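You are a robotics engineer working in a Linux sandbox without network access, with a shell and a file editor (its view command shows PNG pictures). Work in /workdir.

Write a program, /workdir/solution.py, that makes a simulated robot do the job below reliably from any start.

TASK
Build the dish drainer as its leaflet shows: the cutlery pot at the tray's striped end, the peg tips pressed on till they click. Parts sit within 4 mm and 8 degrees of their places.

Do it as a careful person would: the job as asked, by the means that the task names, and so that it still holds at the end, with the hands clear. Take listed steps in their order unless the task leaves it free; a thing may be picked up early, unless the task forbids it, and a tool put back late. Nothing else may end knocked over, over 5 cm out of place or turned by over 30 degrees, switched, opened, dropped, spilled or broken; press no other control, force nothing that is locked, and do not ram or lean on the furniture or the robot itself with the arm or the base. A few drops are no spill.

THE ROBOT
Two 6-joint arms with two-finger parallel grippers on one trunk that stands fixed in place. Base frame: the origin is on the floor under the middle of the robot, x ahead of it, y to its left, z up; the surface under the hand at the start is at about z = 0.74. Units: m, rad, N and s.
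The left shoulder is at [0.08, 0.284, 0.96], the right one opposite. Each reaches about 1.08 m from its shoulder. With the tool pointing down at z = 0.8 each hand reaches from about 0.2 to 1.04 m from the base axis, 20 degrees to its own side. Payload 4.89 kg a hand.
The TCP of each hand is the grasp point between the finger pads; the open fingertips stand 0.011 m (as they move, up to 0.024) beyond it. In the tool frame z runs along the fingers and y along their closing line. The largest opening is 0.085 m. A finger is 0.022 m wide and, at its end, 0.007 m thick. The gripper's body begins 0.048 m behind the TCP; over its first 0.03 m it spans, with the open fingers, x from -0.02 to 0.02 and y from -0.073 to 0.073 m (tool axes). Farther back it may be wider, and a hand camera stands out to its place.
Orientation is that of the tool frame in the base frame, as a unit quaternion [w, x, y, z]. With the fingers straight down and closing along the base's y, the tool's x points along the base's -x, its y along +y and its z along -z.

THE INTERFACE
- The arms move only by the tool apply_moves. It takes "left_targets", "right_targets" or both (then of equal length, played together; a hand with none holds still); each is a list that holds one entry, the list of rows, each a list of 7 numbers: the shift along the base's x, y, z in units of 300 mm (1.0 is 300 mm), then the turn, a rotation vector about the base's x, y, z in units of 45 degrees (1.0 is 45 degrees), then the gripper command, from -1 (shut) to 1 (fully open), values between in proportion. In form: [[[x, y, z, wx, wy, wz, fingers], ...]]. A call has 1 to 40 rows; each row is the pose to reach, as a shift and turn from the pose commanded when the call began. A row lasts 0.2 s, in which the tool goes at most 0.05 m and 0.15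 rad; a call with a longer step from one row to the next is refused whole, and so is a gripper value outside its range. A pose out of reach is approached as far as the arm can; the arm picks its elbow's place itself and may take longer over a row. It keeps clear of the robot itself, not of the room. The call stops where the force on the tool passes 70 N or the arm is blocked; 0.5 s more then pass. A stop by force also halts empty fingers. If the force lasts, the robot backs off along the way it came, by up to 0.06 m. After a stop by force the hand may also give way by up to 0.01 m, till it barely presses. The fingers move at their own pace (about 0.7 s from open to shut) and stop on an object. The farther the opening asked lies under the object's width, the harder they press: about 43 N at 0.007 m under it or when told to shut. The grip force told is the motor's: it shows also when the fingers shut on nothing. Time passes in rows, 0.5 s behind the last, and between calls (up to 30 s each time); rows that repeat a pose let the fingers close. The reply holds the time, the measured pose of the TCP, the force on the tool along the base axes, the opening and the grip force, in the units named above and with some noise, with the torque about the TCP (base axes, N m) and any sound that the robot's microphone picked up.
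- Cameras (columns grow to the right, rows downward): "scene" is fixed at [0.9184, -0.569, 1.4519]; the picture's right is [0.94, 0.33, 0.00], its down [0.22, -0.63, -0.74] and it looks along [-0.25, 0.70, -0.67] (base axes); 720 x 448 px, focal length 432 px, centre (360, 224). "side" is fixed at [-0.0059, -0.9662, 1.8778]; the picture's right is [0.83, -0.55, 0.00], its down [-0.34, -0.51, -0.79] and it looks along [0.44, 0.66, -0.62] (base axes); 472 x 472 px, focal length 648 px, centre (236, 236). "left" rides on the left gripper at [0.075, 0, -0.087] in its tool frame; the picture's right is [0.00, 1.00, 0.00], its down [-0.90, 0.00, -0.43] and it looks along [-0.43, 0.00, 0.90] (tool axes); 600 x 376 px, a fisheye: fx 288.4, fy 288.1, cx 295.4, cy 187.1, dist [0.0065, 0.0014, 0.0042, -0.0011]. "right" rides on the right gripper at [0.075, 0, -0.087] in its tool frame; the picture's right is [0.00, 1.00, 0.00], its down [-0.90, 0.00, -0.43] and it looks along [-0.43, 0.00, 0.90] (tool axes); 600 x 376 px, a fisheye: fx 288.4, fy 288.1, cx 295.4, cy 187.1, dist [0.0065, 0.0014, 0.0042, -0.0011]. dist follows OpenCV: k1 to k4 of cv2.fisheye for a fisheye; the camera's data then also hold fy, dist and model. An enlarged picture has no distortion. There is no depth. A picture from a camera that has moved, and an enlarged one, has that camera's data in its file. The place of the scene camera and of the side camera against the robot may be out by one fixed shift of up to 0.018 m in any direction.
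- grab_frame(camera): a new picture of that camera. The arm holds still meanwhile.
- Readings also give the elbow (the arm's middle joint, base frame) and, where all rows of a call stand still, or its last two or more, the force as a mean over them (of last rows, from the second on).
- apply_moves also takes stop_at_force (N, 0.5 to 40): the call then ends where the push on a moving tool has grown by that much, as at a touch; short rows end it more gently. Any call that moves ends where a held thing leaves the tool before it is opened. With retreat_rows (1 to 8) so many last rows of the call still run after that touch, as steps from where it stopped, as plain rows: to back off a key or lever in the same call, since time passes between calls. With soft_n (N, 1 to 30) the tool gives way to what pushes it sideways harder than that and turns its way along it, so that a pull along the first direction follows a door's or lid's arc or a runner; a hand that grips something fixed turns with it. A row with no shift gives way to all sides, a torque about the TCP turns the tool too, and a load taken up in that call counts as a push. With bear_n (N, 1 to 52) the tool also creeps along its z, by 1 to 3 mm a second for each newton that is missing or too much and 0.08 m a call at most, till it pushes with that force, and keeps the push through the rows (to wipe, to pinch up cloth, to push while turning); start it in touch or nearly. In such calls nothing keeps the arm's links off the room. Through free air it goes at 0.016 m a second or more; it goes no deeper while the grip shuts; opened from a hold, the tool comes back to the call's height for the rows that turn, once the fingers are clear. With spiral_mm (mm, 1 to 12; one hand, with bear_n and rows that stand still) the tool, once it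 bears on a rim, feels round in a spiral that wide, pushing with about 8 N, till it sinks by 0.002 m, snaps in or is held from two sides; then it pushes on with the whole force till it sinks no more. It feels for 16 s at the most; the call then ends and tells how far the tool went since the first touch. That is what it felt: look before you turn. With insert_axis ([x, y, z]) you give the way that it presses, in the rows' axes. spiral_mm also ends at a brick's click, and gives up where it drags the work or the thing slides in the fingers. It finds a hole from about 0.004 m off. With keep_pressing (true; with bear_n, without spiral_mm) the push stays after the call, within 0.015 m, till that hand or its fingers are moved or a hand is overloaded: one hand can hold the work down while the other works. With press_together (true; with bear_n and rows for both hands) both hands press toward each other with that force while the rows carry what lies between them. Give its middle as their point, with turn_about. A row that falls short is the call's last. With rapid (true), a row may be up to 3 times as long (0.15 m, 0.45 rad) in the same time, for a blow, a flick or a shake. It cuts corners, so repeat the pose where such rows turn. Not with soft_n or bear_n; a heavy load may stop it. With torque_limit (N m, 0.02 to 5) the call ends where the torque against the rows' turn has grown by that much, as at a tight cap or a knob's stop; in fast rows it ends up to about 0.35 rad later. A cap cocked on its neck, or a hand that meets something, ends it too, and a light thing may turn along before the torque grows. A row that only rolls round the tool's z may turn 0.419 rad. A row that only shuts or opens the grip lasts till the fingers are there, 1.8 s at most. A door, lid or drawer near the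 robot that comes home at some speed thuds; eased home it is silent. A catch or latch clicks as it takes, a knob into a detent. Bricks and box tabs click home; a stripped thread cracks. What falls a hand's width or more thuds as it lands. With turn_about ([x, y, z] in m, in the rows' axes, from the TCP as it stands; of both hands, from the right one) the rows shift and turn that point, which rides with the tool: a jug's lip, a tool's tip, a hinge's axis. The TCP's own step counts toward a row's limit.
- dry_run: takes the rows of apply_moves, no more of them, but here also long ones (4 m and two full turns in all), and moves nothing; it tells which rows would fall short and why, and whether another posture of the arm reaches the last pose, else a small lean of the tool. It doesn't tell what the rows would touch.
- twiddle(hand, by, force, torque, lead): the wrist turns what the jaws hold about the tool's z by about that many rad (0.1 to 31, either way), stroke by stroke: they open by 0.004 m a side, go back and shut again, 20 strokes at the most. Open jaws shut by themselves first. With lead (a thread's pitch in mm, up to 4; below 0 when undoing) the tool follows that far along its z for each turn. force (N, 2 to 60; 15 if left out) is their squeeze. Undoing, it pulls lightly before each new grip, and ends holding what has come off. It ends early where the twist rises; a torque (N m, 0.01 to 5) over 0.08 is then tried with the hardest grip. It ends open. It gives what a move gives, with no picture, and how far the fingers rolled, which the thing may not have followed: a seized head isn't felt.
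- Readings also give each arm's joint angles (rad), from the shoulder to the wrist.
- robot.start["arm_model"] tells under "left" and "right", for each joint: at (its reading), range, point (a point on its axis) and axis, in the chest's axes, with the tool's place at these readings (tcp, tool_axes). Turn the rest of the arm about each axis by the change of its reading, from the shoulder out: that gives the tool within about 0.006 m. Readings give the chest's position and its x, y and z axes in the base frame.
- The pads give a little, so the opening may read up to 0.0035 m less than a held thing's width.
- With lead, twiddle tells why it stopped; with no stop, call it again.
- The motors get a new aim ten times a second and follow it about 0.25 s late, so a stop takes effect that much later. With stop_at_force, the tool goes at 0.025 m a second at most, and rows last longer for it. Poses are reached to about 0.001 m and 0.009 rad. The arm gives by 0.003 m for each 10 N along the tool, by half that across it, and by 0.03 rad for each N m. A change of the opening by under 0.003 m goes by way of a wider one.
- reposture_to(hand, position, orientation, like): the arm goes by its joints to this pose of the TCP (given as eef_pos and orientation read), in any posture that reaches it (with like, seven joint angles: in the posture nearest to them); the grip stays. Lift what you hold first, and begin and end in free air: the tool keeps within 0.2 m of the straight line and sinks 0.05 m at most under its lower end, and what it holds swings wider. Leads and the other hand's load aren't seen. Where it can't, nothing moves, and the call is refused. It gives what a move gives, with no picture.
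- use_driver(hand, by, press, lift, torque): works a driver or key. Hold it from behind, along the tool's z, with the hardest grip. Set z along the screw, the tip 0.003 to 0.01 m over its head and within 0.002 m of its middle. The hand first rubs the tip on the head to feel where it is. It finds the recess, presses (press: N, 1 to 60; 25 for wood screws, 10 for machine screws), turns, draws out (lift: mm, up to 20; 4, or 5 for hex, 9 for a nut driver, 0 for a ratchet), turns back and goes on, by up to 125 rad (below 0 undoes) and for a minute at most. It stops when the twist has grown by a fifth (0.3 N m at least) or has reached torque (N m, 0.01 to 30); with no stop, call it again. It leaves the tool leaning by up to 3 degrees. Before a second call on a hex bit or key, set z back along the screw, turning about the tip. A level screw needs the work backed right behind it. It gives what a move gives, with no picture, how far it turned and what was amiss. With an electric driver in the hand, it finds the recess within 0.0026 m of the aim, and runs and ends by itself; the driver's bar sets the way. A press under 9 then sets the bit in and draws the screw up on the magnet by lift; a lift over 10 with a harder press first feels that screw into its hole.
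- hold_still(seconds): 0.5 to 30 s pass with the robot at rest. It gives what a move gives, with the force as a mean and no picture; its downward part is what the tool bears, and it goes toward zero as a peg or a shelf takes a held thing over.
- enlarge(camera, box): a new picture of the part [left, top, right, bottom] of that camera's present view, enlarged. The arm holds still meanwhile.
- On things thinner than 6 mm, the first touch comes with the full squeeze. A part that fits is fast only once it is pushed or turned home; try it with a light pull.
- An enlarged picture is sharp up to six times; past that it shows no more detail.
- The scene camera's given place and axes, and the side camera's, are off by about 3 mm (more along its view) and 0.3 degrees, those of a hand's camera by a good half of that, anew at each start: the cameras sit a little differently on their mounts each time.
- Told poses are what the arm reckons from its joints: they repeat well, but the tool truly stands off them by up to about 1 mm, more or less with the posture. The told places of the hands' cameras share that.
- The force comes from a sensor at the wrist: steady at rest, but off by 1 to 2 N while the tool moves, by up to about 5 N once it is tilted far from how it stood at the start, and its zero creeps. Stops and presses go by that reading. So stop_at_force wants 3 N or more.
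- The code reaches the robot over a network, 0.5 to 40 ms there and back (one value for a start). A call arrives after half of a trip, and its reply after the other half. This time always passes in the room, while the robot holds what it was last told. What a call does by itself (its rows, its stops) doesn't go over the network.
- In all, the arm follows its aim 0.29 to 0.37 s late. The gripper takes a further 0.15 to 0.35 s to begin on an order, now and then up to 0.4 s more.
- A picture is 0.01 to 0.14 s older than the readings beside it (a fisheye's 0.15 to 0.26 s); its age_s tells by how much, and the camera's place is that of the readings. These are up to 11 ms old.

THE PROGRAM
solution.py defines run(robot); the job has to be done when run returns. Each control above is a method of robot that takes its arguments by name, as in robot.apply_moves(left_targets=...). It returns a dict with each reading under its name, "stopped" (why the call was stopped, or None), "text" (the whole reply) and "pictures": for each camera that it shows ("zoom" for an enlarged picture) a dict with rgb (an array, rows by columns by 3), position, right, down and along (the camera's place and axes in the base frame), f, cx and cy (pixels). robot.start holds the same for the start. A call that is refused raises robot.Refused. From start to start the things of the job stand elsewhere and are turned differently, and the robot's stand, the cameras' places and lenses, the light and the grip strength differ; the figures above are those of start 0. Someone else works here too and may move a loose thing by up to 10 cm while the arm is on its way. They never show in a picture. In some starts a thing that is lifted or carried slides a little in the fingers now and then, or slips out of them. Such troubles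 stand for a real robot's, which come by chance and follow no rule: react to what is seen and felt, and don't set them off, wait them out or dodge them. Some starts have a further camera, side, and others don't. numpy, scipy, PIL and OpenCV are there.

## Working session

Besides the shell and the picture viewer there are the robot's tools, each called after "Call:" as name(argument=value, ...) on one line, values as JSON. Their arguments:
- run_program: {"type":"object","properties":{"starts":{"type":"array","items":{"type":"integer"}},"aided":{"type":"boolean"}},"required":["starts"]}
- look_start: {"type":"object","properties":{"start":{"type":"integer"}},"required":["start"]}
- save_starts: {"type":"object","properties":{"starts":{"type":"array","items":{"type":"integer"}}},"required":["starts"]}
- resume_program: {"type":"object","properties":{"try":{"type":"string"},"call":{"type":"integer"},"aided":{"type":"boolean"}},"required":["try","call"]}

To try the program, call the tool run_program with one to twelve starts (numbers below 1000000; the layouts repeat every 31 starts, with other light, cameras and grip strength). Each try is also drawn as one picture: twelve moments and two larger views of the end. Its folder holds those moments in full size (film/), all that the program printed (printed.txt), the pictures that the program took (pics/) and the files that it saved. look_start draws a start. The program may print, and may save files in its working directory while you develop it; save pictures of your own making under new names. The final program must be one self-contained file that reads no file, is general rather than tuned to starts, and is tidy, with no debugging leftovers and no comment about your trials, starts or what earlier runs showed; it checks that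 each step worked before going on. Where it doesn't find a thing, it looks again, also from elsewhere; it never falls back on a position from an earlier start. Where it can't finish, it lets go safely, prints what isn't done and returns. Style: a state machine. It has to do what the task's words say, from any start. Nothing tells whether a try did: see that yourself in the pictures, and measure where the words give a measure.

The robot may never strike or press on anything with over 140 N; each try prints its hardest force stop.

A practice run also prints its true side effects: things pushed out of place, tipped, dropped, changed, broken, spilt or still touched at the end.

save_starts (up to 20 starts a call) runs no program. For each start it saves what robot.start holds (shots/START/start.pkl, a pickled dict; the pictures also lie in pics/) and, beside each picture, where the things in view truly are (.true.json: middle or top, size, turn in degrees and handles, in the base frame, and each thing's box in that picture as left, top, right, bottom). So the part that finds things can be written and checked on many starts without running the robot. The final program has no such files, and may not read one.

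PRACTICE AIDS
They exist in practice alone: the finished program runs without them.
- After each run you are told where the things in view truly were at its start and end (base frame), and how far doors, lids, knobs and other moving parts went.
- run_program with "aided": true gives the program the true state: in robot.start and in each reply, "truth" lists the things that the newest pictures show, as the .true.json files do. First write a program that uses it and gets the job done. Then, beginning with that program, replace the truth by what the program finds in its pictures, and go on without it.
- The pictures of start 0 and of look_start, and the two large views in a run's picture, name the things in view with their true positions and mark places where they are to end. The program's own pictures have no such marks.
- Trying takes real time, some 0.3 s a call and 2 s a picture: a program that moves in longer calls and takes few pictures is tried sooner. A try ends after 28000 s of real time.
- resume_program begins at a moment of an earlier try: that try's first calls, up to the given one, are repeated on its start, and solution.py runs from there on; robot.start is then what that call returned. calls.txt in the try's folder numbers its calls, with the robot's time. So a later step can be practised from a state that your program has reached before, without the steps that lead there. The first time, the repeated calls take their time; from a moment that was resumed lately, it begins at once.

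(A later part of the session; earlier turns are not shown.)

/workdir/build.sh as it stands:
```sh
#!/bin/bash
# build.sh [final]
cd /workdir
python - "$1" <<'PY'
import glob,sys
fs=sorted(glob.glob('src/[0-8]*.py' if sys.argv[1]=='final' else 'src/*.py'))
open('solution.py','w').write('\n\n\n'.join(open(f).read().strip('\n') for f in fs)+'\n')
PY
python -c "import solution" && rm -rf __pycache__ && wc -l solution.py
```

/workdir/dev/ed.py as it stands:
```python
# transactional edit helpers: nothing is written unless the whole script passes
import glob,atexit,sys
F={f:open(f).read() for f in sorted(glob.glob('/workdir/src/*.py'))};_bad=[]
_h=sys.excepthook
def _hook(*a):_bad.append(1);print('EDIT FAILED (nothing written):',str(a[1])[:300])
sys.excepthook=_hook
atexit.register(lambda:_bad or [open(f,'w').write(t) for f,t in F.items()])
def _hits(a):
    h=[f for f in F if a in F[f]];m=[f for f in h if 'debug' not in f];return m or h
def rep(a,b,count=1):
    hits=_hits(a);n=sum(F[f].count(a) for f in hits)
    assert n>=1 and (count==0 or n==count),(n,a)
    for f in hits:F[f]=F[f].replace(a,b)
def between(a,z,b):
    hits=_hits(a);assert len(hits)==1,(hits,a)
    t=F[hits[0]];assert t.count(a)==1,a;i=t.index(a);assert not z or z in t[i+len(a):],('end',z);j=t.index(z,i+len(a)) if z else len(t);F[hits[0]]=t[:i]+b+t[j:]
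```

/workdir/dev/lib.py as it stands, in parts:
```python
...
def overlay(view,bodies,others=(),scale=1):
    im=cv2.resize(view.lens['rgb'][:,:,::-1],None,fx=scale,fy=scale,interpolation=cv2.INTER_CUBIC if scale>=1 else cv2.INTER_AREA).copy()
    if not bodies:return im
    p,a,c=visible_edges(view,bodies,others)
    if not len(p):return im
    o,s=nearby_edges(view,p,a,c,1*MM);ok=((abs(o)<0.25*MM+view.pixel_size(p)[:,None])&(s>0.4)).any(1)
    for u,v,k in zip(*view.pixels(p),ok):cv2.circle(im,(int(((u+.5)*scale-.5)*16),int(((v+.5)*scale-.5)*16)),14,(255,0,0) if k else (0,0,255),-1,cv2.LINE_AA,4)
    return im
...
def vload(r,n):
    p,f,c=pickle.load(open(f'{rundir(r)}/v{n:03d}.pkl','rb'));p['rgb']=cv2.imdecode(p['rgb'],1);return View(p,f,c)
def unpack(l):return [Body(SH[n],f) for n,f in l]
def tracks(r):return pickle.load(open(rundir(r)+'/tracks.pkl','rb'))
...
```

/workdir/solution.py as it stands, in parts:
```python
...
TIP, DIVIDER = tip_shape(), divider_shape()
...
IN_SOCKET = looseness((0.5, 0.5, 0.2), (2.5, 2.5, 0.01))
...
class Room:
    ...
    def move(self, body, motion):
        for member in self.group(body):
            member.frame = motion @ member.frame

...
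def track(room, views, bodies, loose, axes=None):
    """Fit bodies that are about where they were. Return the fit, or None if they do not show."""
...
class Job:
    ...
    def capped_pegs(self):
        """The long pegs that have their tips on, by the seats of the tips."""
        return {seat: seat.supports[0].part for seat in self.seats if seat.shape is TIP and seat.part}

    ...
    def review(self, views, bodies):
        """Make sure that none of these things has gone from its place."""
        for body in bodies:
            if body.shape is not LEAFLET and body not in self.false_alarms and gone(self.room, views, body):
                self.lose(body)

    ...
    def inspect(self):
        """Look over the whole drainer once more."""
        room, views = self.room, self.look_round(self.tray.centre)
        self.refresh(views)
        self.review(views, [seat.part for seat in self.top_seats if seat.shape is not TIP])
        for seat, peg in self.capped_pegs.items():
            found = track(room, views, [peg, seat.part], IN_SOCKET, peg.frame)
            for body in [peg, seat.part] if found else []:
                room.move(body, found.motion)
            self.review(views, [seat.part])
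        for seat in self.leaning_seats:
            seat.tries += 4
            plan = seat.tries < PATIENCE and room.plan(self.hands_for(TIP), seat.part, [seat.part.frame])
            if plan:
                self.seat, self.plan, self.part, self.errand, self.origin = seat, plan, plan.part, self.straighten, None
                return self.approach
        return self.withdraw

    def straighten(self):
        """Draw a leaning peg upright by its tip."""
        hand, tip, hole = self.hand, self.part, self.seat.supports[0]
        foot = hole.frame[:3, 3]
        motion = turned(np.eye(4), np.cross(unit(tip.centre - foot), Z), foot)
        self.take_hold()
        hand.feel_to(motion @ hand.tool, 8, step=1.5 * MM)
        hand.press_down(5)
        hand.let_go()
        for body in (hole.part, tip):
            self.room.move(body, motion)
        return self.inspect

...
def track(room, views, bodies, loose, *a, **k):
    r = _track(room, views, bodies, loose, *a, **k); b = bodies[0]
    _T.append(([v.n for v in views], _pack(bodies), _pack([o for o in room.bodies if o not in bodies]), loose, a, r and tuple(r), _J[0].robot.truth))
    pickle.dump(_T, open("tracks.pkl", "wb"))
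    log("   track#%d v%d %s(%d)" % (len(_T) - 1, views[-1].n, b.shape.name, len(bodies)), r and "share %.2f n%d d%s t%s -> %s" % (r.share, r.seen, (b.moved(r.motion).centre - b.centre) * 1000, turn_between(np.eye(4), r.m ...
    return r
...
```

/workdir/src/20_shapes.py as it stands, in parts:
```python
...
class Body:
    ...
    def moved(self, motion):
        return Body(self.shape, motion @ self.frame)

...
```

```bash
cd /workdir && grep -n "track#6 " -B16 -A16 runs/031_start1/log.txt | cut -c1-160; cat > dev/o1.py <<'E'
from lib import *
ims=[]
for r,k in (('031_start1',6),('031_start2',8),('031_start29',8)):
    vs,bs,os_,loose,a,f,tr=tracks(r)[k];v=vload(r,vs[-1]);b=unpack(bs)
    ims.append(np.vstack([cv2.resize(overlay(v,x,scale=1),(480,480)) for x in (b,[q.moved(f[0]) for q in b])]))
cv2.imwrite('/workdir/view/a.png',np.hstack(ims))
E
cd dev; python o1.py
```

```text
57-   track#3 v19 tray(1) share 0.99 n215 d[ 0.3 -0.   0.1] t[-0. -0. -0.] -> [550.6 163.2 741.1] r[ 6.1  0.  -0. ]
58-   track#4 v19 bearer(1) share 0.91 n294 d[-0.4  0.1  0. ] t[-0.  -0.   0.1] -> [445.7 152.2 745.1] r[96.2  0.  -0. ]
59-   OFF [0.1 0.4 0. ] r[ 0.1  0.  -0. ]
60-CHOOSE 
61-   plan bearer left cost 6.4 grip [ 0.   0.  27.5] tilt 30 carry 0.1s goal [655.  174.3 745.1] r[96.1  0.   0. ]
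62-APPROACH bearer
63-     c50 t112 l n22  [601.4 467.4 818. ] F [-0.6 -0.7  0.1] w85.2 g0
64-     c51 t115 l n10  [639.1 546.3 817. ] F [-1.  -0.4  0. ] w85.2 g0
65-   track#5 v21 bearer(1) share 0.98 n396 d[-0.4 -0.4  0.5] t[ 0.  -0.   0.1] -> [650.3 571.7 740.8] r[-23.4  -0.    0. ]
66-GRASP bearer
67-     c54 t116 l n4  [642.7 555.2 799.3] F [-0.8  0.   0.4] w85.2 g0
68-     c55 t119 l n8 stop_a=8 [649.1 569.  774.3] F [-1.2  0.4  0.1] w85.2 g0
69-     c56 t121 l n4  [649.5 568.2 777.4] F [-1.9 -0.3  6.7] w72.7 g41
70-     c57 t123 l n7  [649.3 568.7 803.9] F [-0.6 -0.2 -0.8] w72.7 g41
71-CARRY bearer
72-     c58 t128 l n19  [651.6 174.  807.9] F [-1.  -1.4 -1.7] w72.7 g41
73:   track#6 v22 bearer(1) share 0.98 n163 d[ 1.2  0.1 -3.2] t[-0.   0.3  0. ] -> [656.2 174.4 771.8] r[96.   0.2 -0.1]
74-   track#7 v24 tray(2) share 1.00 n134 d[-0.4  0.2 -0.3] t[-0.   0.   0.1] -> [550.2 163.3 740.7] r[ 6.2  0.  -0. ]
75-INSERT bearer
76-     c62 t130 l n4  [650.4 174.4 811.1] F [-1.2 -1.2 -1.6] w72.7 g41
77-     c63 t131 l n5 stop_a=7 [649.8 174.4 795. ] F [-1.6 -1.3 -0.8] w72.7 g41
78-     c64 t133 l n7 stop_a=7 [650.3 173.7 784.5] F [-1.3 -1.6 -1.5] w72.7 g41
79-     c65 t135 l n3 stop_a=10 [649.9 174.5 781.1] F [-1.3 -0.5  2. ] w72.7 g41
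80-     c66 t136 l n4 bear_n=9 [649.9 174.4 781. ] F [-1.6 -0.4  8.6] w72.7 g41
81-     c67 t139 l n4  [649.8 174.4 781.1] F [-1.1 -1.3 -0.7] w85.2 g0
82-     c68 t140 l n6  [624.8 171.4 820. ] F [-1.3 -1.8 -1. ] w85.2 g0
83-CHECK bearer
84-   track#8 v26 tray(2) share 1.00 n119 d[1.  0.2 0. ] t[-0.  -0.  -0.1] -> [551.1 163.6 740.7] r[ 6.1  0.  -0. ]
85-   track#9 v26 bearer(1) share 0.94 n324 d[-1.2 -0.   0.1] t[-0.   0.  -0.1] -> [654.3 174.7 744.9] r[96.  0.  0.]
86-   OFF [0.1 1.2 0.1] r[-0.1  0.   0. ]
87-CHOOSE 
88-   plan rail left cost 0.1 grip [ 0.  0. 15.] tilt 0 carry 0.0s goal [555.7 113.9 756.8] r[6.1 0.  0. ]
89-APPROACH rail
```

View /workdir/view/a.png

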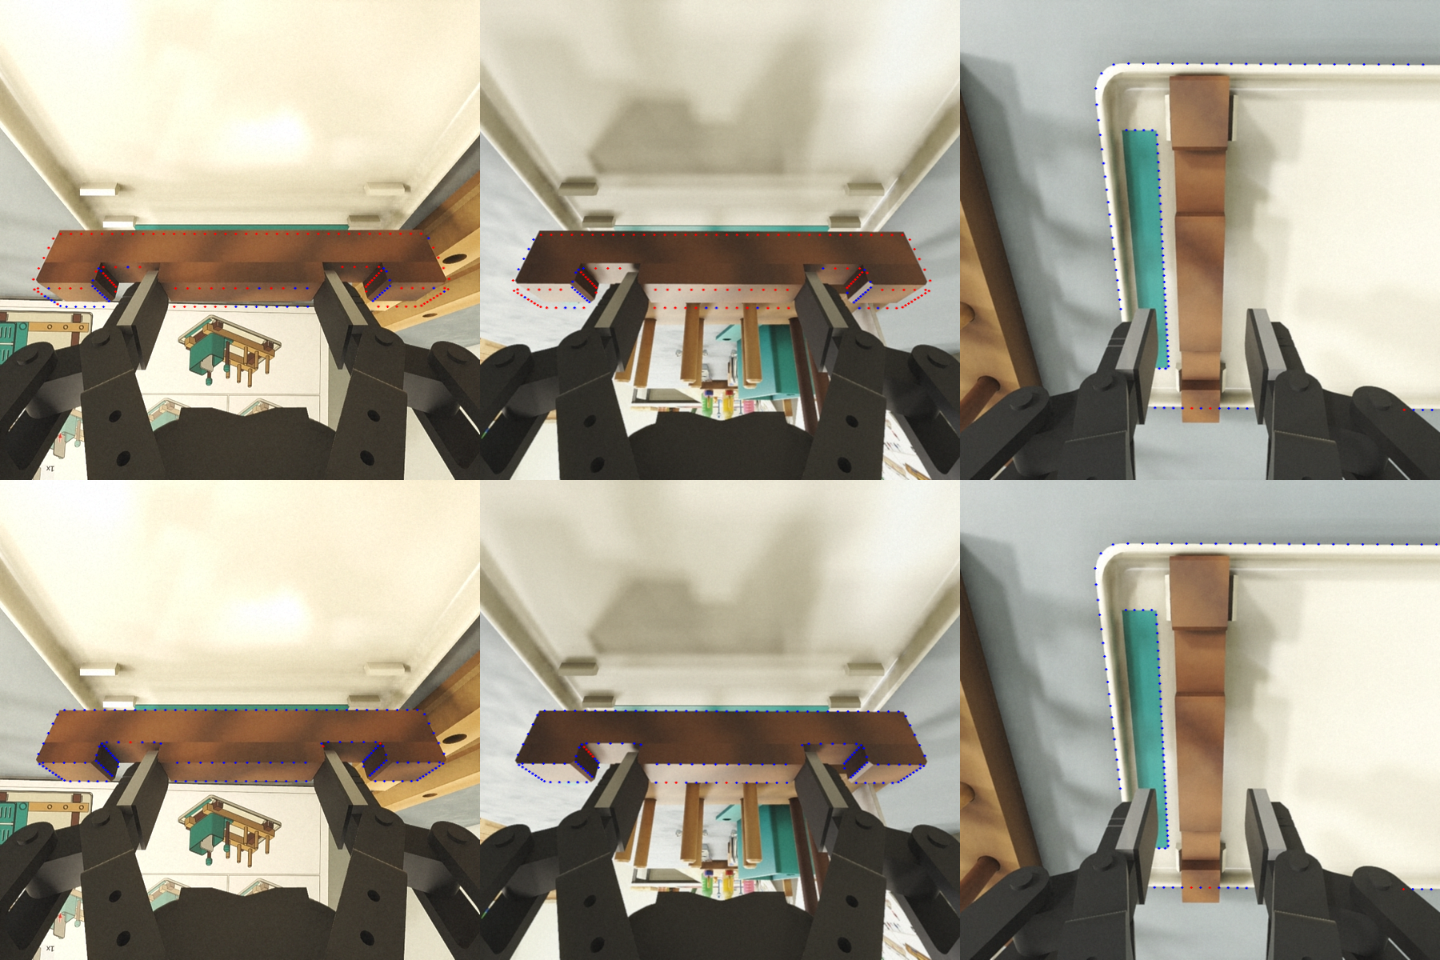

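```bash
cd /workdir/dev && cat > e8.py <<'E'
from ed import *
between('''        self.review(views, [seat.part for seat in self.top_seats if seat.shape is not TIP])''','''        for seat in self.leaning_seats:''','''        for seat, peg in self.capped_pegs.items():
            found = track(room, views, [peg, seat.part], IN_SOCKET, peg.frame)
            if found:
                peg.frame, seat.part.frame = found.motion @ [peg.frame, seat.part.frame]
        self.review(views, [seat.part for seat in self.top_seats])
''')
rep('''        for body in (hole.part, tip):
            self.room.move(body, motion)
''','''        hole.part.frame, tip.frame = motion @ [hole.part.frame, tip.frame]
''')
rep('"""Look over the whole drainer once more."""','"""Look over the whole drainer once more: that all is still there, and the long pegs upright."""')
E
python e8.py && cd .. && ./build.sh final && cp solution.py dev/bak/final_032.py && cp -r src dev/bak/src_032 && awk '{ if (length($0)>120) print FILENAME": "FNR": "length($0) }' solution.py; grep -n -i -E "debug|trial|truth|todo|pickle|imwrite|NUDGE " solution.py; python -m pyflakes solution.py 2>/dev/null; diff dev/bak/final_025.py solution.py
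```

```text
2122 solution.py
1521:            starts = [axes @ pose(nudge[:3], nudge[3:]) @ inv(axes) for nudge in tries] + half_turn
1671a1672,1681
>     def capped_pegs(self):
>         """The long pegs that have their tips on, by the seats of the tips."""
>         return {seat: seat.supports[0].part for seat in self.seats if seat.shape is TIP and seat.part}
> 
>     @property
>     def leaning_seats(self):
>         """The seats of tips whose pegs stand aslant, as a nudged pot can wedge them."""
>         return [seat for seat, peg in self.capped_pegs.items() if angle(peg.frame[:3, 2], Z) > 1.2 * DEG]
> 
>     @property
1877c1887
<         if self.errand in (self.draw_tray, self.drag_out):
---
>         if self.errand in (self.draw_tray, self.drag_out, self.straighten):
1952,1953c1962,1963
<         high = hand.height_over(home)
<         if not (-5 * MM < high < min(seat.entry / 2, 7 * MM) or hand.clicked):
---
>         high, allowed = hand.height_over(home), max(min(seat.entry / 2, 7 * MM), seat.releases[-1] - self.release)
>         if not (-5 * MM < high < allowed or hand.clicked):
1987,1988c1997,2010
<         """Look over the whole drainer once more."""
<         self.review(self.look_round(self.tray.centre), [seat.part for seat in self.top_seats])
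---
>         """Look over the whole drainer once more: that all is still there, and the long pegs upright."""
>         room, views = self.room, self.look_round(self.tray.centre)
>         self.refresh(views)
>         for seat, peg in self.capped_pegs.items():
>             found = track(room, views, [peg, seat.part], IN_SOCKET, peg.frame)
>             if found:
>                 peg.frame, seat.part.frame = found.motion @ [peg.frame, seat.part.frame]
>         self.review(views, [seat.part for seat in self.top_seats])
>         for seat in self.leaning_seats:
>             seat.tries += 4
>             plan = seat.tries < PATIENCE and room.plan(self.hands_for(TIP), seat.part, [seat.part.frame])
>             if plan:
>                 self.seat, self.plan, self.part, self.errand, self.origin = seat, plan, plan.part, self.straighten, None
>                 return self.approach
1990a2013,2024
>     def straighten(self):
>         """Draw a leaning peg upright by its tip."""
>         hand, tip, hole = self.hand, self.part, self.seat.supports[0]
>         foot = hole.frame[:3, 3]
>         motion = turned(np.eye(4), np.cross(unit(tip.centre - foot), Z), foot)
>         self.take_hold()
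>         hand.feel_to(motion @ hand.tool, 8, step=1.5 * MM)
>         hand.press_down(5)
>         hand.let_go()
>         hole.part.frame, tip.frame = motion @ [hole.part.frame, tip.frame]
>         return self.inspect
> 
2082a2117
>         undone += ["a long peg leans"] * len(self.leaning_seats)
```

Call:
run_program(starts=[128,129,130,132,134,135,136,137,138,139,140,173])

```text
start 128: the program ran to its end; ended at 653 s after 388 calls; force stops 0; side effects: none; picture: runs/032_start128/film.png
truly, at the start (base frame, m): enamel drainer tray middle [0.652, 0.106, 0.747], turned -105.0 degrees; notched bearer middle [0.743, 0.448, 0.754], turned -64.0 degrees; drilled rail middle [0.722, 0.305, 0.753], turned 0.0 degrees; notched bearer middle [0.692, 0.57, 0.754], turned -107.0 degrees; drilled rail middle [0.568, 0.352, 0.753], turned 179.0 degrees; short peg middle [0.602, -0.108, 0.784], turned -90.0 degrees; short peg middle [0.602, -0.156, 0.784], turned -90.0 degrees; short peg middle [0.652, -0.108, 0.784], turned -90.0 degrees; short peg middle [0.652, -0.156, 0.784], turned -90.0 degrees; short peg middle [0.702, -0.108, 0.784], turned -90.0 degrees; short peg middle [0.702, -0.156, 0.784], turned -90.0 degrees; long peg middle [0.752, -0.108, 0.806], turned -90.0 degrees; long peg middle [0.752, -0.156, 0.806], turned -90.0 degrees; cutlery pot middle [0.803, -0.252, 0.782], turned -161.0 degrees; pot divider middle [0.807, -0.132, 0.793], turned -90.0 degrees; peg tip middle [0.52, -0.118, 0.749], turned 1.0 degrees
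truly, at the end (base frame, m): enamel drainer tray middle [0.554, 0.097, 0.747], turned -105.0 degrees; notched bearer middle [0.58, 0.199, 0.758], turned -105.0 degrees; drilled rail middle [0.602, 0.084, 0.769], turned -104.0 degrees; notched bearer middle [0.528, -0.004, 0.758], turned 75.0 degrees; drilled rail middle [0.506, 0.11, 0.769], turned -105.0 degrees; short peg middle [0.513, 0.139, 0.806], turned -60.0 degrees; short peg middle [0.609, 0.114, 0.806], turned -75.0 degrees; short peg middle [0.524, 0.183, 0.806], turned -60.0 degrees; short peg middle [0.621, 0.157, 0.806], turned -75.0 degrees; short peg middle [0.536, 0.226, 0.806], turned -60.0 degrees; short peg middle [0.632, 0.201, 0.806], turned -60.0 degrees; long peg middle [0.495, 0.067, 0.828], turned -75.0 degrees; long peg middle [0.591, 0.041, 0.828], turned -74.0 degrees; cutlery pot middle [0.535, 0.024, 0.824], turned -105.0 degrees; pot divider middle [0.531, 0.008, 0.837], turned -105.0 degrees; peg tip middle [0.495, 0.067, 0.889], turned 15.0 degrees
The drainer is built.

start 129: the program ran to its end; ended at 666 s after 388 calls; force stops 0; side effects: none; picture: runs/032_start129/film.png
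truly, at the start (base frame, m): enamel drainer tray middle [0.863, -0.01, 0.747], turned -10.0 degrees; notched bearer middle [0.609, 0.341, 0.754], turned 78.0 degrees; drilled rail middle [0.859, 0.256, 0.753], turned -5.0 degrees; notched bearer middle [0.945, 0.495, 0.754], turned -102.0 degrees; drilled rail middle [0.635, 0.173, 0.753], turned -6.0 degrees; short peg middle [0.752, -0.158, 0.784], turned -90.0 degrees; short peg middle [0.752, -0.206, 0.784], turned -90.0 degrees; short peg middle [0.802, -0.158, 0.784], turned -90.0 degrees; short peg middle [0.802, -0.206, 0.784], turned -90.0 degrees; short peg middle [0.852, -0.158, 0.784], turned -90.0 degrees; short peg middle [0.852, -0.206, 0.784], turned -90.0 degrees; long peg middle [0.902, -0.158, 0.806], turned -90.0 degrees; long peg middle [0.902, -0.206, 0.806], turned -90.0 degrees; cutlery pot middle [0.936, -0.344, 0.782], turned -95.0 degrees; pot divider middle [0.957, -0.182, 0.793], turned -90.0 degrees; peg tip middle [0.704, -0.253, 0.749], turned 61.0 degrees
truly, at the end (base frame, m): enamel drainer tray middle [0.686, 0.024, 0.747], turned -10.0 degrees; notched bearer middle [0.583, 0.042, 0.758], turned -10.0 degrees; drilled rail middle [0.695, 0.073, 0.769], turned -10.0 degrees; notched bearer middle [0.79, 0.006, 0.758], turned 170.0 degrees; drilled rail middle [0.678, -0.025, 0.769], turned -10.0 degrees; short peg middle [0.648, -0.02, 0.806], turned -75.0 degrees; short peg middle [0.665, 0.078, 0.806], turned -60.0 degrees; short peg middle [0.604, -0.013, 0.806], turned -75.0 degrees; short peg middle [0.621, 0.086, 0.806], turned -60.0 degrees; short peg middle [0.559, -0.005, 0.806], turned -75.0 degrees; short peg middle [0.577, 0.093, 0.806], turned -60.0 degrees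; long peg middle [0.722, -0.033, 0.828], turned -90.0 degrees; long peg middle [0.739, 0.065, 0.828], turned -60.0 degrees; cutlery pot middle [0.761, 0.01, 0.824], turned -11.0 degrees; pot divider middle [0.778, 0.007, 0.837], turned -11.0 degrees; peg tip middle [0.739, 0.065, 0.889], turned 92.0 degrees
The drainer is built.

start 130: the program ran to its end; ended at 701 s after 399 calls; force stops 0; side effects: none; picture: runs/032_start130/film.png
truly, at the start (base frame, m): enamel drainer tray middle [0.641, 0.037, 0.747], turned -17.0 degrees; notched bearer middle [0.652, 0.506, 0.754], turned -63.0 degrees; drilled rail middle [0.623, 0.245, 0.753], turned -3.0 degrees; notched bearer middle [0.74, 0.378, 0.754], turned 89.0 degrees; drilled rail middle [0.646, 0.328, 0.753], turned 4.0 degrees; short peg middle [0.552, -0.158, 0.784], turned -90.0 degrees; short peg middle [0.552, -0.206, 0.784], turned -90.0 degrees; short peg middle [0.602, -0.158, 0.784], turned -90.0 degrees; short peg middle [0.602, -0.206, 0.784], turned -90.0 degrees; short peg middle [0.652, -0.158, 0.784], turned -90.0 degrees; short peg middle [0.652, -0.206, 0.784], turned -90.0 degrees; long peg middle [0.702, -0.158, 0.806], turned -90.0 degrees; long peg middle [0.702, -0.206, 0.806], turned -90.0 degrees; cutlery pot middle [0.733, -0.322, 0.782], turned 123.0 degrees; pot divider middle [0.757, -0.182, 0.793], turned -90.0 degrees; peg tip middle [0.564, -0.296, 0.749], turned 13.0 degrees
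truly, at the end (base frame, m): enamel drainer tray middle [0.641, 0.037, 0.747], turned -17.0 degrees; notched bearer middle [0.741, 0.006, 0.758], turned 163.0 degrees; drilled rail middle [0.626, -0.011, 0.769], turned -17.0 degrees; notched bearer middle [0.54, 0.067, 0.758], turned -17.0 degrees; drilled rail middle [0.656, 0.084, 0.769], turned -17.0 degrees; short peg middle [0.597, -0.003, 0.806], turned -75.0 degrees; short peg middle [0.626, 0.092, 0.806], turned -75.0 degrees; short peg middle [0.554, 0.01, 0.806], turned -75.0 degrees; short peg middle [0.583, 0.105, 0.806], turned -75.0 degrees; short peg middle [0.511, 0.023, 0.806], turned -75.0 degrees; short peg middle [0.541, 0.118, 0.806], turned -75.0 degrees; long peg middle [0.669, -0.024, 0.828], turned -90.0 degrees; long peg middle [0.699, 0.071, 0.828], turned -59.0 degrees; cutlery pot middle [0.713, 0.014, 0.824], turned -18.0 degrees; pot divider middle [0.729, 0.009, 0.837], turned -18.0 degrees; peg tip middle [0.669, -0.024, 0.889], turned 29.0 degrees
Setback in grasp: the divider has slipped out of the fingers.
The drainer is built.

start 132: the program ran to its end; ended at 746 s after 410 calls; force stops 0; side effects: none; picture: runs/032_start132/film.png
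truly, at the start (base frame, m): enamel drainer tray middle [0.726, 0.088, 0.747], turned 22.0 degrees; notched bearer middle [0.554, 0.453, 0.754], turned 147.0 degrees; drilled rail middle [0.711, 0.319, 0.753], turned 180.0 degrees; notched bearer middle [0.895, 0.534, 0.754], turned -88.0 degrees; drilled rail middle [0.801, 0.374, 0.753], turned 1.0 degrees; short peg middle [0.652, -0.108, 0.784], turned -90.0 degrees; short peg middle [0.652, -0.156, 0.784], turned -90.0 degrees; short peg middle [0.702, -0.108, 0.784], turned -90.0 degrees; short peg middle [0.702, -0.156, 0.784], turned -90.0 degrees; short peg middle [0.752, -0.108, 0.784], turned -90.0 degrees; short peg middle [0.752, -0.156, 0.784], turned -90.0 degrees; long peg middle [0.802, -0.108, 0.806], turned -90.0 degrees; long peg middle [0.802, -0.156, 0.806], turned -90.0 degrees; cutlery pot middle [0.985, -0.213, 0.782], turned 51.0 degrees; pot divider middle [0.857, -0.132, 0.793], turned -90.0 degrees; peg tip middle [0.592, -0.09, 0.749], turned -140.0 degrees
truly, at the end (base frame, m): enamel drainer tray middle [0.626, 0.077, 0.747], turned 21.0 degrees; notched bearer middle [0.529, 0.04, 0.758], turned 21.0 degrees; drilled rail middle [0.645, 0.031, 0.769], turned 21.0 degrees; notched bearer middle [0.724, 0.116, 0.758], turned -159.0 degrees; drilled rail middle [0.609, 0.124, 0.769], turned 21.0 degrees; short peg middle [0.617, 0.02, 0.806], turned -75.0 degrees; short peg middle [0.581, 0.113, 0.806], turned -75.0 degrees; short peg middle [0.575, 0.003, 0.806], turned -75.0 degrees; short peg middle [0.539, 0.098, 0.806], turned -75.0 degrees; short peg middle [0.533, -0.013, 0.806], turned -75.0 degrees; short peg middle [0.497, 0.082, 0.806], turned -75.0 degrees; long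 peg middle [0.687, 0.047, 0.828], turned -80.0 degrees; long peg middle [0.651, 0.141, 0.828], turned -80.0 degrees; cutlery pot middle [0.699, 0.105, 0.824], turned 21.0 degrees; pot divider middle [0.715, 0.111, 0.837], turned -159.0 degrees; peg tip middle [0.687, 0.047, 0.889], turned -132.0 degrees
Setback in approach: the rail is not where it should be.
The drainer is built.

start 134: the program ran to its end; ended at 686 s after 388 calls; force stops 0; side effects: none; picture: runs/032_start134/film.png
truly, at the start (base frame, m): enamel drainer tray middle [0.884, 0.05, 0.747], turned -96.0 degrees; notched bearer middle [0.952, 0.415, 0.754], turned -90.0 degrees; drilled rail middle [0.706, 0.255, 0.753], turned -3.0 degrees; notched bearer middle [0.681, 0.491, 0.754], turned -122.0 degrees; drilled rail middle [0.868, 0.34, 0.753], turned 3.0 degrees; short peg middle [0.752, -0.158, 0.784], turned -90.0 degrees; short peg middle [0.752, -0.206, 0.784], turned -90.0 degrees; short peg middle [0.802, -0.158, 0.784], turned -90.0 degrees; short peg middle [0.802, -0.206, 0.784], turned -90.0 degrees; short peg middle [0.852, -0.158, 0.784], turned -90.0 degrees; short peg middle [0.852, -0.206, 0.784], turned -90.0 degrees; long peg middle [0.902, -0.158, 0.806], turned -90.0 degrees; long peg middle [0.902, -0.206, 0.806], turned -90.0 degrees; cutlery pot middle [0.842, -0.33, 0.782], turned -1.0 degrees; pot divider middle [0.957, -0.182, 0.793], turned -90.0 degrees; peg tip middle [0.652, -0.236, 0.749], turned -26.0 degrees
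truly, at the end (base frame, m): enamel drainer tray middle [0.625, 0.031, 0.747], turned -95.0 degrees; notched bearer middle [0.616, -0.073, 0.758], turned 85.0 degrees; drilled rail middle [0.575, 0.035, 0.769], turned -95.0 degrees; notched bearer middle [0.634, 0.136, 0.758], turned 85.0 degrees; drilled rail middle [0.675, 0.027, 0.769], turned -95.0 degrees; short peg middle [0.578, 0.065, 0.806], turned -76.0 degrees; short peg middle [0.678, 0.057, 0.806], turned -60.0 degrees; short peg middle [0.582, 0.11, 0.806], turned -75.0 degrees; short peg middle [0.682, 0.101, 0.806], turned -60.0 degrees; short peg middle [0.585, 0.155, 0.806], turned -60.0 degrees; short peg middle [0.685, 0.146, 0.806], turned -59.0 degrees; long peg middle [0.571, -0.01, 0.828], turned -75.0 degrees; long peg middle [0.671, -0.018, 0.828], turned -60.0 degrees; cutlery pot middle [0.619, -0.044, 0.824], turned -95.0 degrees; pot divider middle [0.618, -0.06, 0.837], turned -95.0 degrees; peg tip middle [0.571, -0.01, 0.889], turned 5.0 degrees
The drainer is built.

start 135: the program ran to its end; ended at 677 s after 386 calls; force stops 0; side effects: none; picture: runs/032_start135/film.png
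truly, at the start (base frame, m): enamel drainer tray middle [0.732, 0.156, 0.747], turned -137.0 degrees; notched bearer middle [0.676, 0.533, 0.754], turned 76.0 degrees; drilled rail middle [0.741, 0.371, 0.753], turned 6.0 degrees; notched bearer middle [0.771, 0.647, 0.754], turned -100.0 degrees; drilled rail middle [0.689, 0.451, 0.753], turned -171.0 degrees; short peg middle [0.652, -0.058, 0.784], turned -90.0 degrees; short peg middle [0.652, -0.106, 0.784], turned -90.0 degrees; short peg middle [0.702, -0.058, 0.784], turned -90.0 degrees; short peg middle [0.702, -0.106, 0.784], turned -90.0 degrees; short peg middle [0.752, -0.058, 0.784], turned -90.0 degrees; short peg middle [0.752, -0.106, 0.784], turned -90.0 degrees; long peg middle [0.802, -0.058, 0.806], turned -90.0 degrees; long peg middle [0.802, -0.106, 0.806], turned -90.0 degrees; cutlery pot middle [0.875, -0.205, 0.782], turned -79.0 degrees; pot divider middle [0.857, -0.082, 0.793], turned -90.0 degrees; peg tip middle [0.593, -0.146, 0.749], turned 139.0 degrees
truly, at the end (base frame, m): enamel drainer tray middle [0.532, 0.115, 0.747], turned -137.0 degrees; notched bearer middle [0.61, 0.186, 0.758], turned 43.0 degrees; drilled rail middle [0.498, 0.152, 0.769], turned -138.0 degrees; notched bearer middle [0.455, 0.044, 0.758], turned -137.0 degrees; drilled rail middle [0.566, 0.079, 0.769], turned -137.0 degrees; short peg middle [0.52, 0.172, 0.806], turned -60.0 degrees; short peg middle [0.589, 0.099, 0.806], turned -74.0 degrees; short peg middle [0.553, 0.202, 0.806], turned -60.0 degrees; short peg middle [0.622, 0.129, 0.806], turned -74.0 degrees; short peg middle [0.586, 0.233, 0.806], turned -60.0 degrees; short peg middle [0.655, 0.16, 0.806], turned -75.0 degrees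; long peg middle [0.464, 0.121, 0.828], turned -60.0 degrees; long peg middle [0.533, 0.049, 0.828], turned -75.0 degrees; cutlery pot middle [0.477, 0.064, 0.824], turned -137.0 degrees; pot divider middle [0.465, 0.053, 0.837], turned -137.0 degrees; peg tip middle [0.464, 0.121, 0.889], turned 169.0 degrees
The drainer is built.

start 136: the program ran to its end; ended at 828 s after 452 calls; force stops 0; side effects: none; picture: runs/032_start136/film.png
truly, at the start (base frame, m): enamel drainer tray middle [0.79, 0.078, 0.747], turned -158.0 degrees; notched bearer middle [0.678, 0.389, 0.754], turned -85.0 degrees; drilled rail middle [0.849, 0.276, 0.753], turned 6.0 degrees; notched bearer middle [0.821, 0.46, 0.754], turned -90.0 degrees; drilled rail middle [0.833, 0.342, 0.753], turned 180.0 degrees; short peg middle [0.702, -0.158, 0.784], turned -90.0 degrees; short peg middle [0.702, -0.206, 0.784], turned -90.0 degrees; short peg middle [0.752, -0.158, 0.784], turned -90.0 degrees; short peg middle [0.752, -0.206, 0.784], turned -90.0 degrees; short peg middle [0.802, -0.158, 0.784], turned -90.0 degrees; short peg middle [0.802, -0.206, 0.784], turned -90.0 degrees; long peg middle [0.852, -0.158, 0.806], turned -90.0 degrees; long peg middle [0.852, -0.206, 0.806], turned -90.0 degrees; cutlery pot middle [0.802, -0.306, 0.782], turned 130.0 degrees; pot divider middle [0.907, -0.182, 0.793], turned -90.0 degrees; peg tip middle [0.535, -0.216, 0.749], turned -55.0 degrees
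truly, at the end (base frame, m): enamel drainer tray middle [0.631, 0.002, 0.747], turned -157.0 degrees; notched bearer middle [0.729, 0.042, 0.758], turned -157.0 degrees; drilled rail middle [0.613, 0.048, 0.769], turned -157.0 degrees; notched bearer middle [0.535, -0.038, 0.758], turned -157.0 degrees; drilled rail middle [0.651, -0.044, 0.769], turned -157.0 degrees; short peg middle [0.641, 0.06, 0.806], turned -75.0 degrees; short peg middle [0.678, -0.033, 0.806], turned -75.0 degrees; short peg middle [0.683, 0.077, 0.806], turned -75.0 degrees; short peg middle [0.721, -0.016, 0.806], turned -75.0 degrees; short peg middle [0.724, 0.094, 0.806], turned -75.0 degrees; short peg middle [0.762, 0.001, 0.806], turned -75.0 degrees; long peg middle [0.572, 0.031, 0.828], turned -75.0 degrees; long peg middle [0.609, -0.061, 0.828], turned -75.0 degrees; cutlery pot middle [0.562, -0.027, 0.824], turned -158.0 degrees; pot divider middle [0.547, -0.033, 0.837], turned -157.0 degrees; peg tip middle [0.572, 0.031, 0.889], turned -40.0 degrees
Setback in check: the rail is not where it should be.
Setback in grasp: the rail has slipped out of the fingers.
The drainer is built.

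start 137: the program ran to its end; ended at 624 s after 384 calls; force stops 0; side effects: none; picture: runs/032_start137/film.png
truly, at the start (base frame, m): enamel drainer tray middle [0.674, 0.063, 0.747], turned 32.0 degrees; notched bearer middle [0.649, 0.44, 0.754], turned -70.0 degrees; drilled rail middle [0.766, 0.266, 0.753], turned -3.0 degrees; notched bearer middle [0.849, 0.457, 0.754], turned 175.0 degrees; drilled rail middle [0.772, 0.32, 0.753], turned 0.0 degrees; short peg middle [0.652, -0.158, 0.784], turned -90.0 degrees; short peg middle [0.652, -0.206, 0.784], turned -90.0 degrees; short peg middle [0.702, -0.158, 0.784], turned -90.0 degrees; short peg middle [0.702, -0.206, 0.784], turned -90.0 degrees; short peg middle [0.752, -0.158, 0.784], turned -90.0 degrees; short peg middle [0.752, -0.206, 0.784], turned -90.0 degrees; long peg middle [0.802, -0.158, 0.806], turned -90.0 degrees; long peg middle [0.802, -0.206, 0.806], turned -90.0 degrees; cutlery pot middle [0.811, -0.338, 0.782], turned 94.0 degrees; pot divider middle [0.857, -0.182, 0.793], turned -90.0 degrees; peg tip middle [0.566, -0.173, 0.749], turned 5.0 degrees
truly, at the end (base frame, m): enamel drainer tray middle [0.654, 0.032, 0.747], turned 32.0 degrees; notched bearer middle [0.564, -0.022, 0.758], turned -148.0 degrees; drilled rail middle [0.68, -0.01, 0.769], turned 32.0 degrees; notched bearer middle [0.743, 0.088, 0.758], turned 32.0 degrees; drilled rail middle [0.628, 0.076, 0.769], turned 32.0 degrees; short peg middle [0.655, -0.026, 0.806], turned -74.0 degrees; short peg middle [0.602, 0.06, 0.806], turned -73.0 degrees; short peg middle [0.616, -0.05, 0.806], turned -90.0 degrees; short peg middle [0.564, 0.036, 0.806], turned -60.0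 degrees; short peg middle [0.578, -0.073, 0.806], turned -88.0 degrees; short peg middle [0.526, 0.013, 0.806], turned -60.0 degrees; long peg middle [0.719, 0.014, 0.828], turned -72.0 degrees; long peg middle [0.666, 0.099, 0.828], turned -60.0 degrees; cutlery pot middle [0.718, 0.072, 0.824], turned 31.0 degrees; pot divider middle [0.733, 0.08, 0.837], turned -149.0 degrees; peg tip middle [0.719, 0.014, 0.889], turned 19.0 degrees
The drainer is built.

start 138: the program ran to its end; ended at 732 s after 412 calls; force stops 0; side effects: none; picture: runs/032_start138/film.png
truly, at the start (base frame, m): enamel drainer tray middle [0.78, 0.035, 0.747], turned -171.0 degrees; notched bearer middle [0.852, 0.392, 0.754], turned -91.0 degrees; drilled rail middle [0.764, 0.229, 0.753], turned 6.0 degrees; notched bearer middle [0.871, 0.462, 0.754], turned 85.0 degrees; drilled rail middle [0.867, 0.323, 0.753], turned 171.0 degrees; short peg middle [0.752, -0.158, 0.784], turned -90.0 degrees; short peg middle [0.752, -0.206, 0.784], turned -90.0 degrees; short peg middle [0.802, -0.158, 0.784], turned -90.0 degrees; short peg middle [0.802, -0.206, 0.784], turned -90.0 degrees; short peg middle [0.852, -0.158, 0.784], turned -90.0 degrees; short peg middle [0.852, -0.206, 0.784], turned -90.0 degrees; long peg middle [0.902, -0.158, 0.806], turned -90.0 degrees; long peg middle [0.902, -0.206, 0.806], turned -90.0 degrees; cutlery pot middle [0.869, -0.321, 0.782], turned -73.0 degrees; pot divider middle [0.957, -0.182, 0.793], turned -90.0 degrees; peg tip middle [0.706, -0.238, 0.749], turned -173.0 degrees
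truly, at the end (base frame, m): enamel drainer tray middle [0.641, -0.016, 0.747], turned -171.0 degrees; notched bearer middle [0.744, 0.0, 0.758], turned -171.0 degrees; drilled rail middle [0.633, 0.033, 0.769], turned -171.0 degrees; notched bearer middle [0.537, -0.032, 0.758], turned 9.0 degrees; drilled rail middle [0.648, -0.065, 0.769], turned -171.0 degrees; short peg middle [0.662, 0.038, 0.806], turned -75.0 degrees; short peg middle [0.677, -0.061, 0.806], turned -75.0 degrees; short peg middle [0.707, 0.045, 0.806], turned -73.0 degrees; short peg middle [0.722, -0.054, 0.806], turned -75.0 degrees; short peg middle [0.751, 0.052, 0.806], turned -75.0 degrees; short peg middle [0.767, -0.047, 0.806], turned -75.0 degrees; long peg middle [0.588, 0.026, 0.828], turned -75.0 degrees; long peg middle [0.604, -0.072, 0.828], turned -67.0 degrees; cutlery pot middle [0.566, -0.028, 0.824], turned -172.0 degrees; pot divider middle [0.55, -0.031, 0.837], turned 8.0 degrees; peg tip middle [0.588, 0.026, 0.889], turned -143.0 degrees
Setback in grasp: the rail has slipped out of the fingers.
The drainer is built.

start 139: the program ran to its end; ended at 672 s after 397 calls; force stops 0; side effects: none; picture: runs/032_start139/film.png
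truly, at the start (base frame, m): enamel drainer tray middle [0.785, 0.051, 0.747], turned -96.0 degrees; notched bearer middle [0.557, 0.223, 0.754], turned 74.0 degrees; drilled rail middle [0.537, 0.022, 0.753], turned -135.0 degrees; notched bearer middle [0.762, 0.471, 0.754], turned -66.0 degrees; drilled rail middle [0.657, 0.359, 0.753], turned -9.0 degrees; short peg middle [0.652, -0.158, 0.784], turned -90.0 degrees; short peg middle [0.652, -0.206, 0.784], turned -90.0 degrees; short peg middle [0.702, -0.158, 0.784], turned -90.0 degrees; short peg middle [0.702, -0.206, 0.784], turned -90.0 degrees; short peg middle [0.752, -0.158, 0.784], turned -90.0 degrees; short peg middle [0.752, -0.206, 0.784], turned -90.0 degrees; long peg middle [0.802, -0.158, 0.806], turned -90.0 degrees; long peg middle [0.802, -0.206, 0.806], turned -90.0 degrees; cutlery pot middle [0.807, -0.308, 0.782], turned 73.0 degrees; pot divider middle [0.857, -0.182, 0.793], turned -90.0 degrees; peg tip middle [0.581, -0.176, 0.749], turned 57.0 degrees
truly, at the end (base frame, m): enamel drainer tray middle [0.592, 0.053, 0.747], turned -94.0 degrees; notched bearer middle [0.599, 0.158, 0.758], turned 87.0 degrees; drilled rail middle [0.543, 0.056, 0.769], turned -93.0 degrees; notched bearer middle [0.587, -0.052, 0.758], turned -93.0 degrees; drilled rail middle [0.643, 0.05, 0.769], turned -94.0 degrees; short peg middle [0.544, 0.085, 0.806], turned -75.0 degrees; short peg middle [0.645, 0.08, 0.806], turned -75.0 degrees; short peg middle [0.547, 0.13, 0.806], turned -60.0 degrees; short peg middle [0.648, 0.125, 0.806], turned -60.0 degrees; short peg middle [0.55, 0.176, 0.806], turned -60.0 degrees; short peg middle [0.651, 0.17, 0.806], turned -70.0 degrees; long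 peg middle [0.541, 0.011, 0.828], turned -76.0 degrees; long peg middle [0.641, 0.006, 0.828], turned -60.0 degrees; cutlery pot middle [0.589, -0.023, 0.824], turned -93.0 degrees; pot divider middle [0.588, -0.04, 0.837], turned -93.0 degrees; peg tip middle [0.541, 0.011, 0.889], turned 72.0 degrees
The drainer is built.

start 140: the program ran to its end; ended at 641 s after 385 calls; force stops 0; side effects: none; picture: runs/032_start140/film.png
truly, at the start (base frame, m): enamel drainer tray middle [0.68, 0.13, 0.747], turned -161.0 degrees; notched bearer middle [0.782, 0.509, 0.754], turned -82.0 degrees; drilled rail middle [0.687, 0.361, 0.753], turned -1.0 degrees; notched bearer middle [0.587, 0.536, 0.754], turned 136.0 degrees; drilled rail middle [0.674, 0.305, 0.753], turned -2.0 degrees; short peg middle [0.652, -0.058, 0.784], turned -90.0 degrees; short peg middle [0.652, -0.106, 0.784], turned -90.0 degrees; short peg middle [0.702, -0.058, 0.784], turned -90.0 degrees; short peg middle [0.702, -0.106, 0.784], turned -90.0 degrees; short peg middle [0.752, -0.058, 0.784], turned -90.0 degrees; short peg middle [0.752, -0.106, 0.784], turned -90.0 degrees; long peg middle [0.802, -0.058, 0.806], turned -90.0 degrees; long peg middle [0.802, -0.106, 0.806], turned -90.0 degrees; cutlery pot middle [0.731, -0.226, 0.782], turned 113.0 degrees; pot divider middle [0.857, -0.082, 0.793], turned -90.0 degrees; peg tip middle [0.509, -0.052, 0.749], turned -158.0 degrees
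truly, at the end (base frame, m): enamel drainer tray middle [0.539, 0.1, 0.747], turned -160.0 degrees; notched bearer middle [0.441, 0.066, 0.758], turned -160.0 degrees; drilled rail middle [0.557, 0.054, 0.769], turned -161.0 degrees; notched bearer middle [0.639, 0.135, 0.758], turned 20.0 degrees; drilled rail middle [0.523, 0.148, 0.769], turned -160.0 degrees; short peg middle [0.551, 0.158, 0.806], turned -60.0 degrees; short peg middle [0.585, 0.063, 0.806], turned -75.0 degrees; short peg middle [0.594, 0.173, 0.806], turned -60.0 degrees; short peg middle [0.628, 0.079, 0.806], turned -72.0 degrees; short peg middle [0.636, 0.188, 0.806], turned -76.0 degrees; short peg middle [0.67, 0.093, 0.806], turned -74.0 degrees; long peg middle [0.48, 0.133, 0.828], turned -60.0 degrees; long peg middle [0.514, 0.039, 0.828], turned -75.0 degrees; cutlery pot middle [0.469, 0.075, 0.824], turned -160.0 degrees; pot divider middle [0.454, 0.069, 0.837], turned -160.0 degrees; peg tip middle [0.48, 0.133, 0.889], turned -114.0 degrees
The drainer is built.

start 173: the program ran to its end; ended at 800 s after 435 calls; force stops 0; side effects: none; picture: runs/032_start173/film.png
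truly, at the start (base frame, m): enamel drainer tray middle [0.804, 0.112, 0.747], turned -21.0 degrees; notched bearer middle [0.922, 0.475, 0.754], turned -94.0 degrees; drilled rail middle [0.76, 0.371, 0.753], turned -6.0 degrees; notched bearer middle [0.71, 0.55, 0.754], turned 53.0 degrees; drilled rail middle [0.784, 0.302, 0.753], turned 176.0 degrees; short peg middle [0.702, -0.058, 0.784], turned -90.0 degrees; short peg middle [0.702, -0.106, 0.784], turned -90.0 degrees; short peg middle [0.752, -0.058, 0.784], turned -90.0 degrees; short peg middle [0.752, -0.106, 0.784], turned -90.0 degrees; short peg middle [0.802, -0.058, 0.784], turned -90.0 degrees; short peg middle [0.802, -0.106, 0.784], turned -90.0 degrees; long peg middle [0.852, -0.058, 0.806], turned -90.0 degrees; long peg middle [0.852, -0.106, 0.806], turned -90.0 degrees; cutlery pot middle [0.939, -0.199, 0.782], turned -111.0 degrees; pot divider middle [0.907, -0.082, 0.793], turned -90.0 degrees; peg tip middle [0.598, -0.104, 0.749], turned 59.0 degrees
truly, at the end (base frame, m): enamel drainer tray middle [0.625, 0.113, 0.747], turned -21.0 degrees; notched bearer middle [0.724, 0.075, 0.758], turned -21.0 degrees; drilled rail middle [0.608, 0.067, 0.769], turned -21.0 degrees; notched bearer middle [0.528, 0.152, 0.758], turned 159.0 degrees; drilled rail middle [0.644, 0.16, 0.769], turned -22.0 degrees; short peg middle [0.58, 0.078, 0.806], turned -75.0 degrees; short peg middle [0.617, 0.171, 0.806], turned -75.0 degrees; short peg middle [0.539, 0.094, 0.806], turned -75.0 degrees; short peg middle [0.574, 0.188, 0.806], turned -60.0 degrees; short peg middle [0.497, 0.111, 0.806], turned -60.0 degrees; short peg middle [0.533, 0.204, 0.806], turned -60.0 degrees;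 long peg middle [0.65, 0.05, 0.828], turned -75.0 degrees; long peg middle [0.686, 0.143, 0.828], turned -74.0 degrees; cutlery pot middle [0.697, 0.085, 0.824], turned -21.0 degrees; pot divider middle [0.712, 0.08, 0.837], turned 159.0 degrees; peg tip middle [0.65, 0.05, 0.889], turned 73.0 degrees
Setback in grasp: the pot has slipped out of the fingers.
The drainer is built.
```

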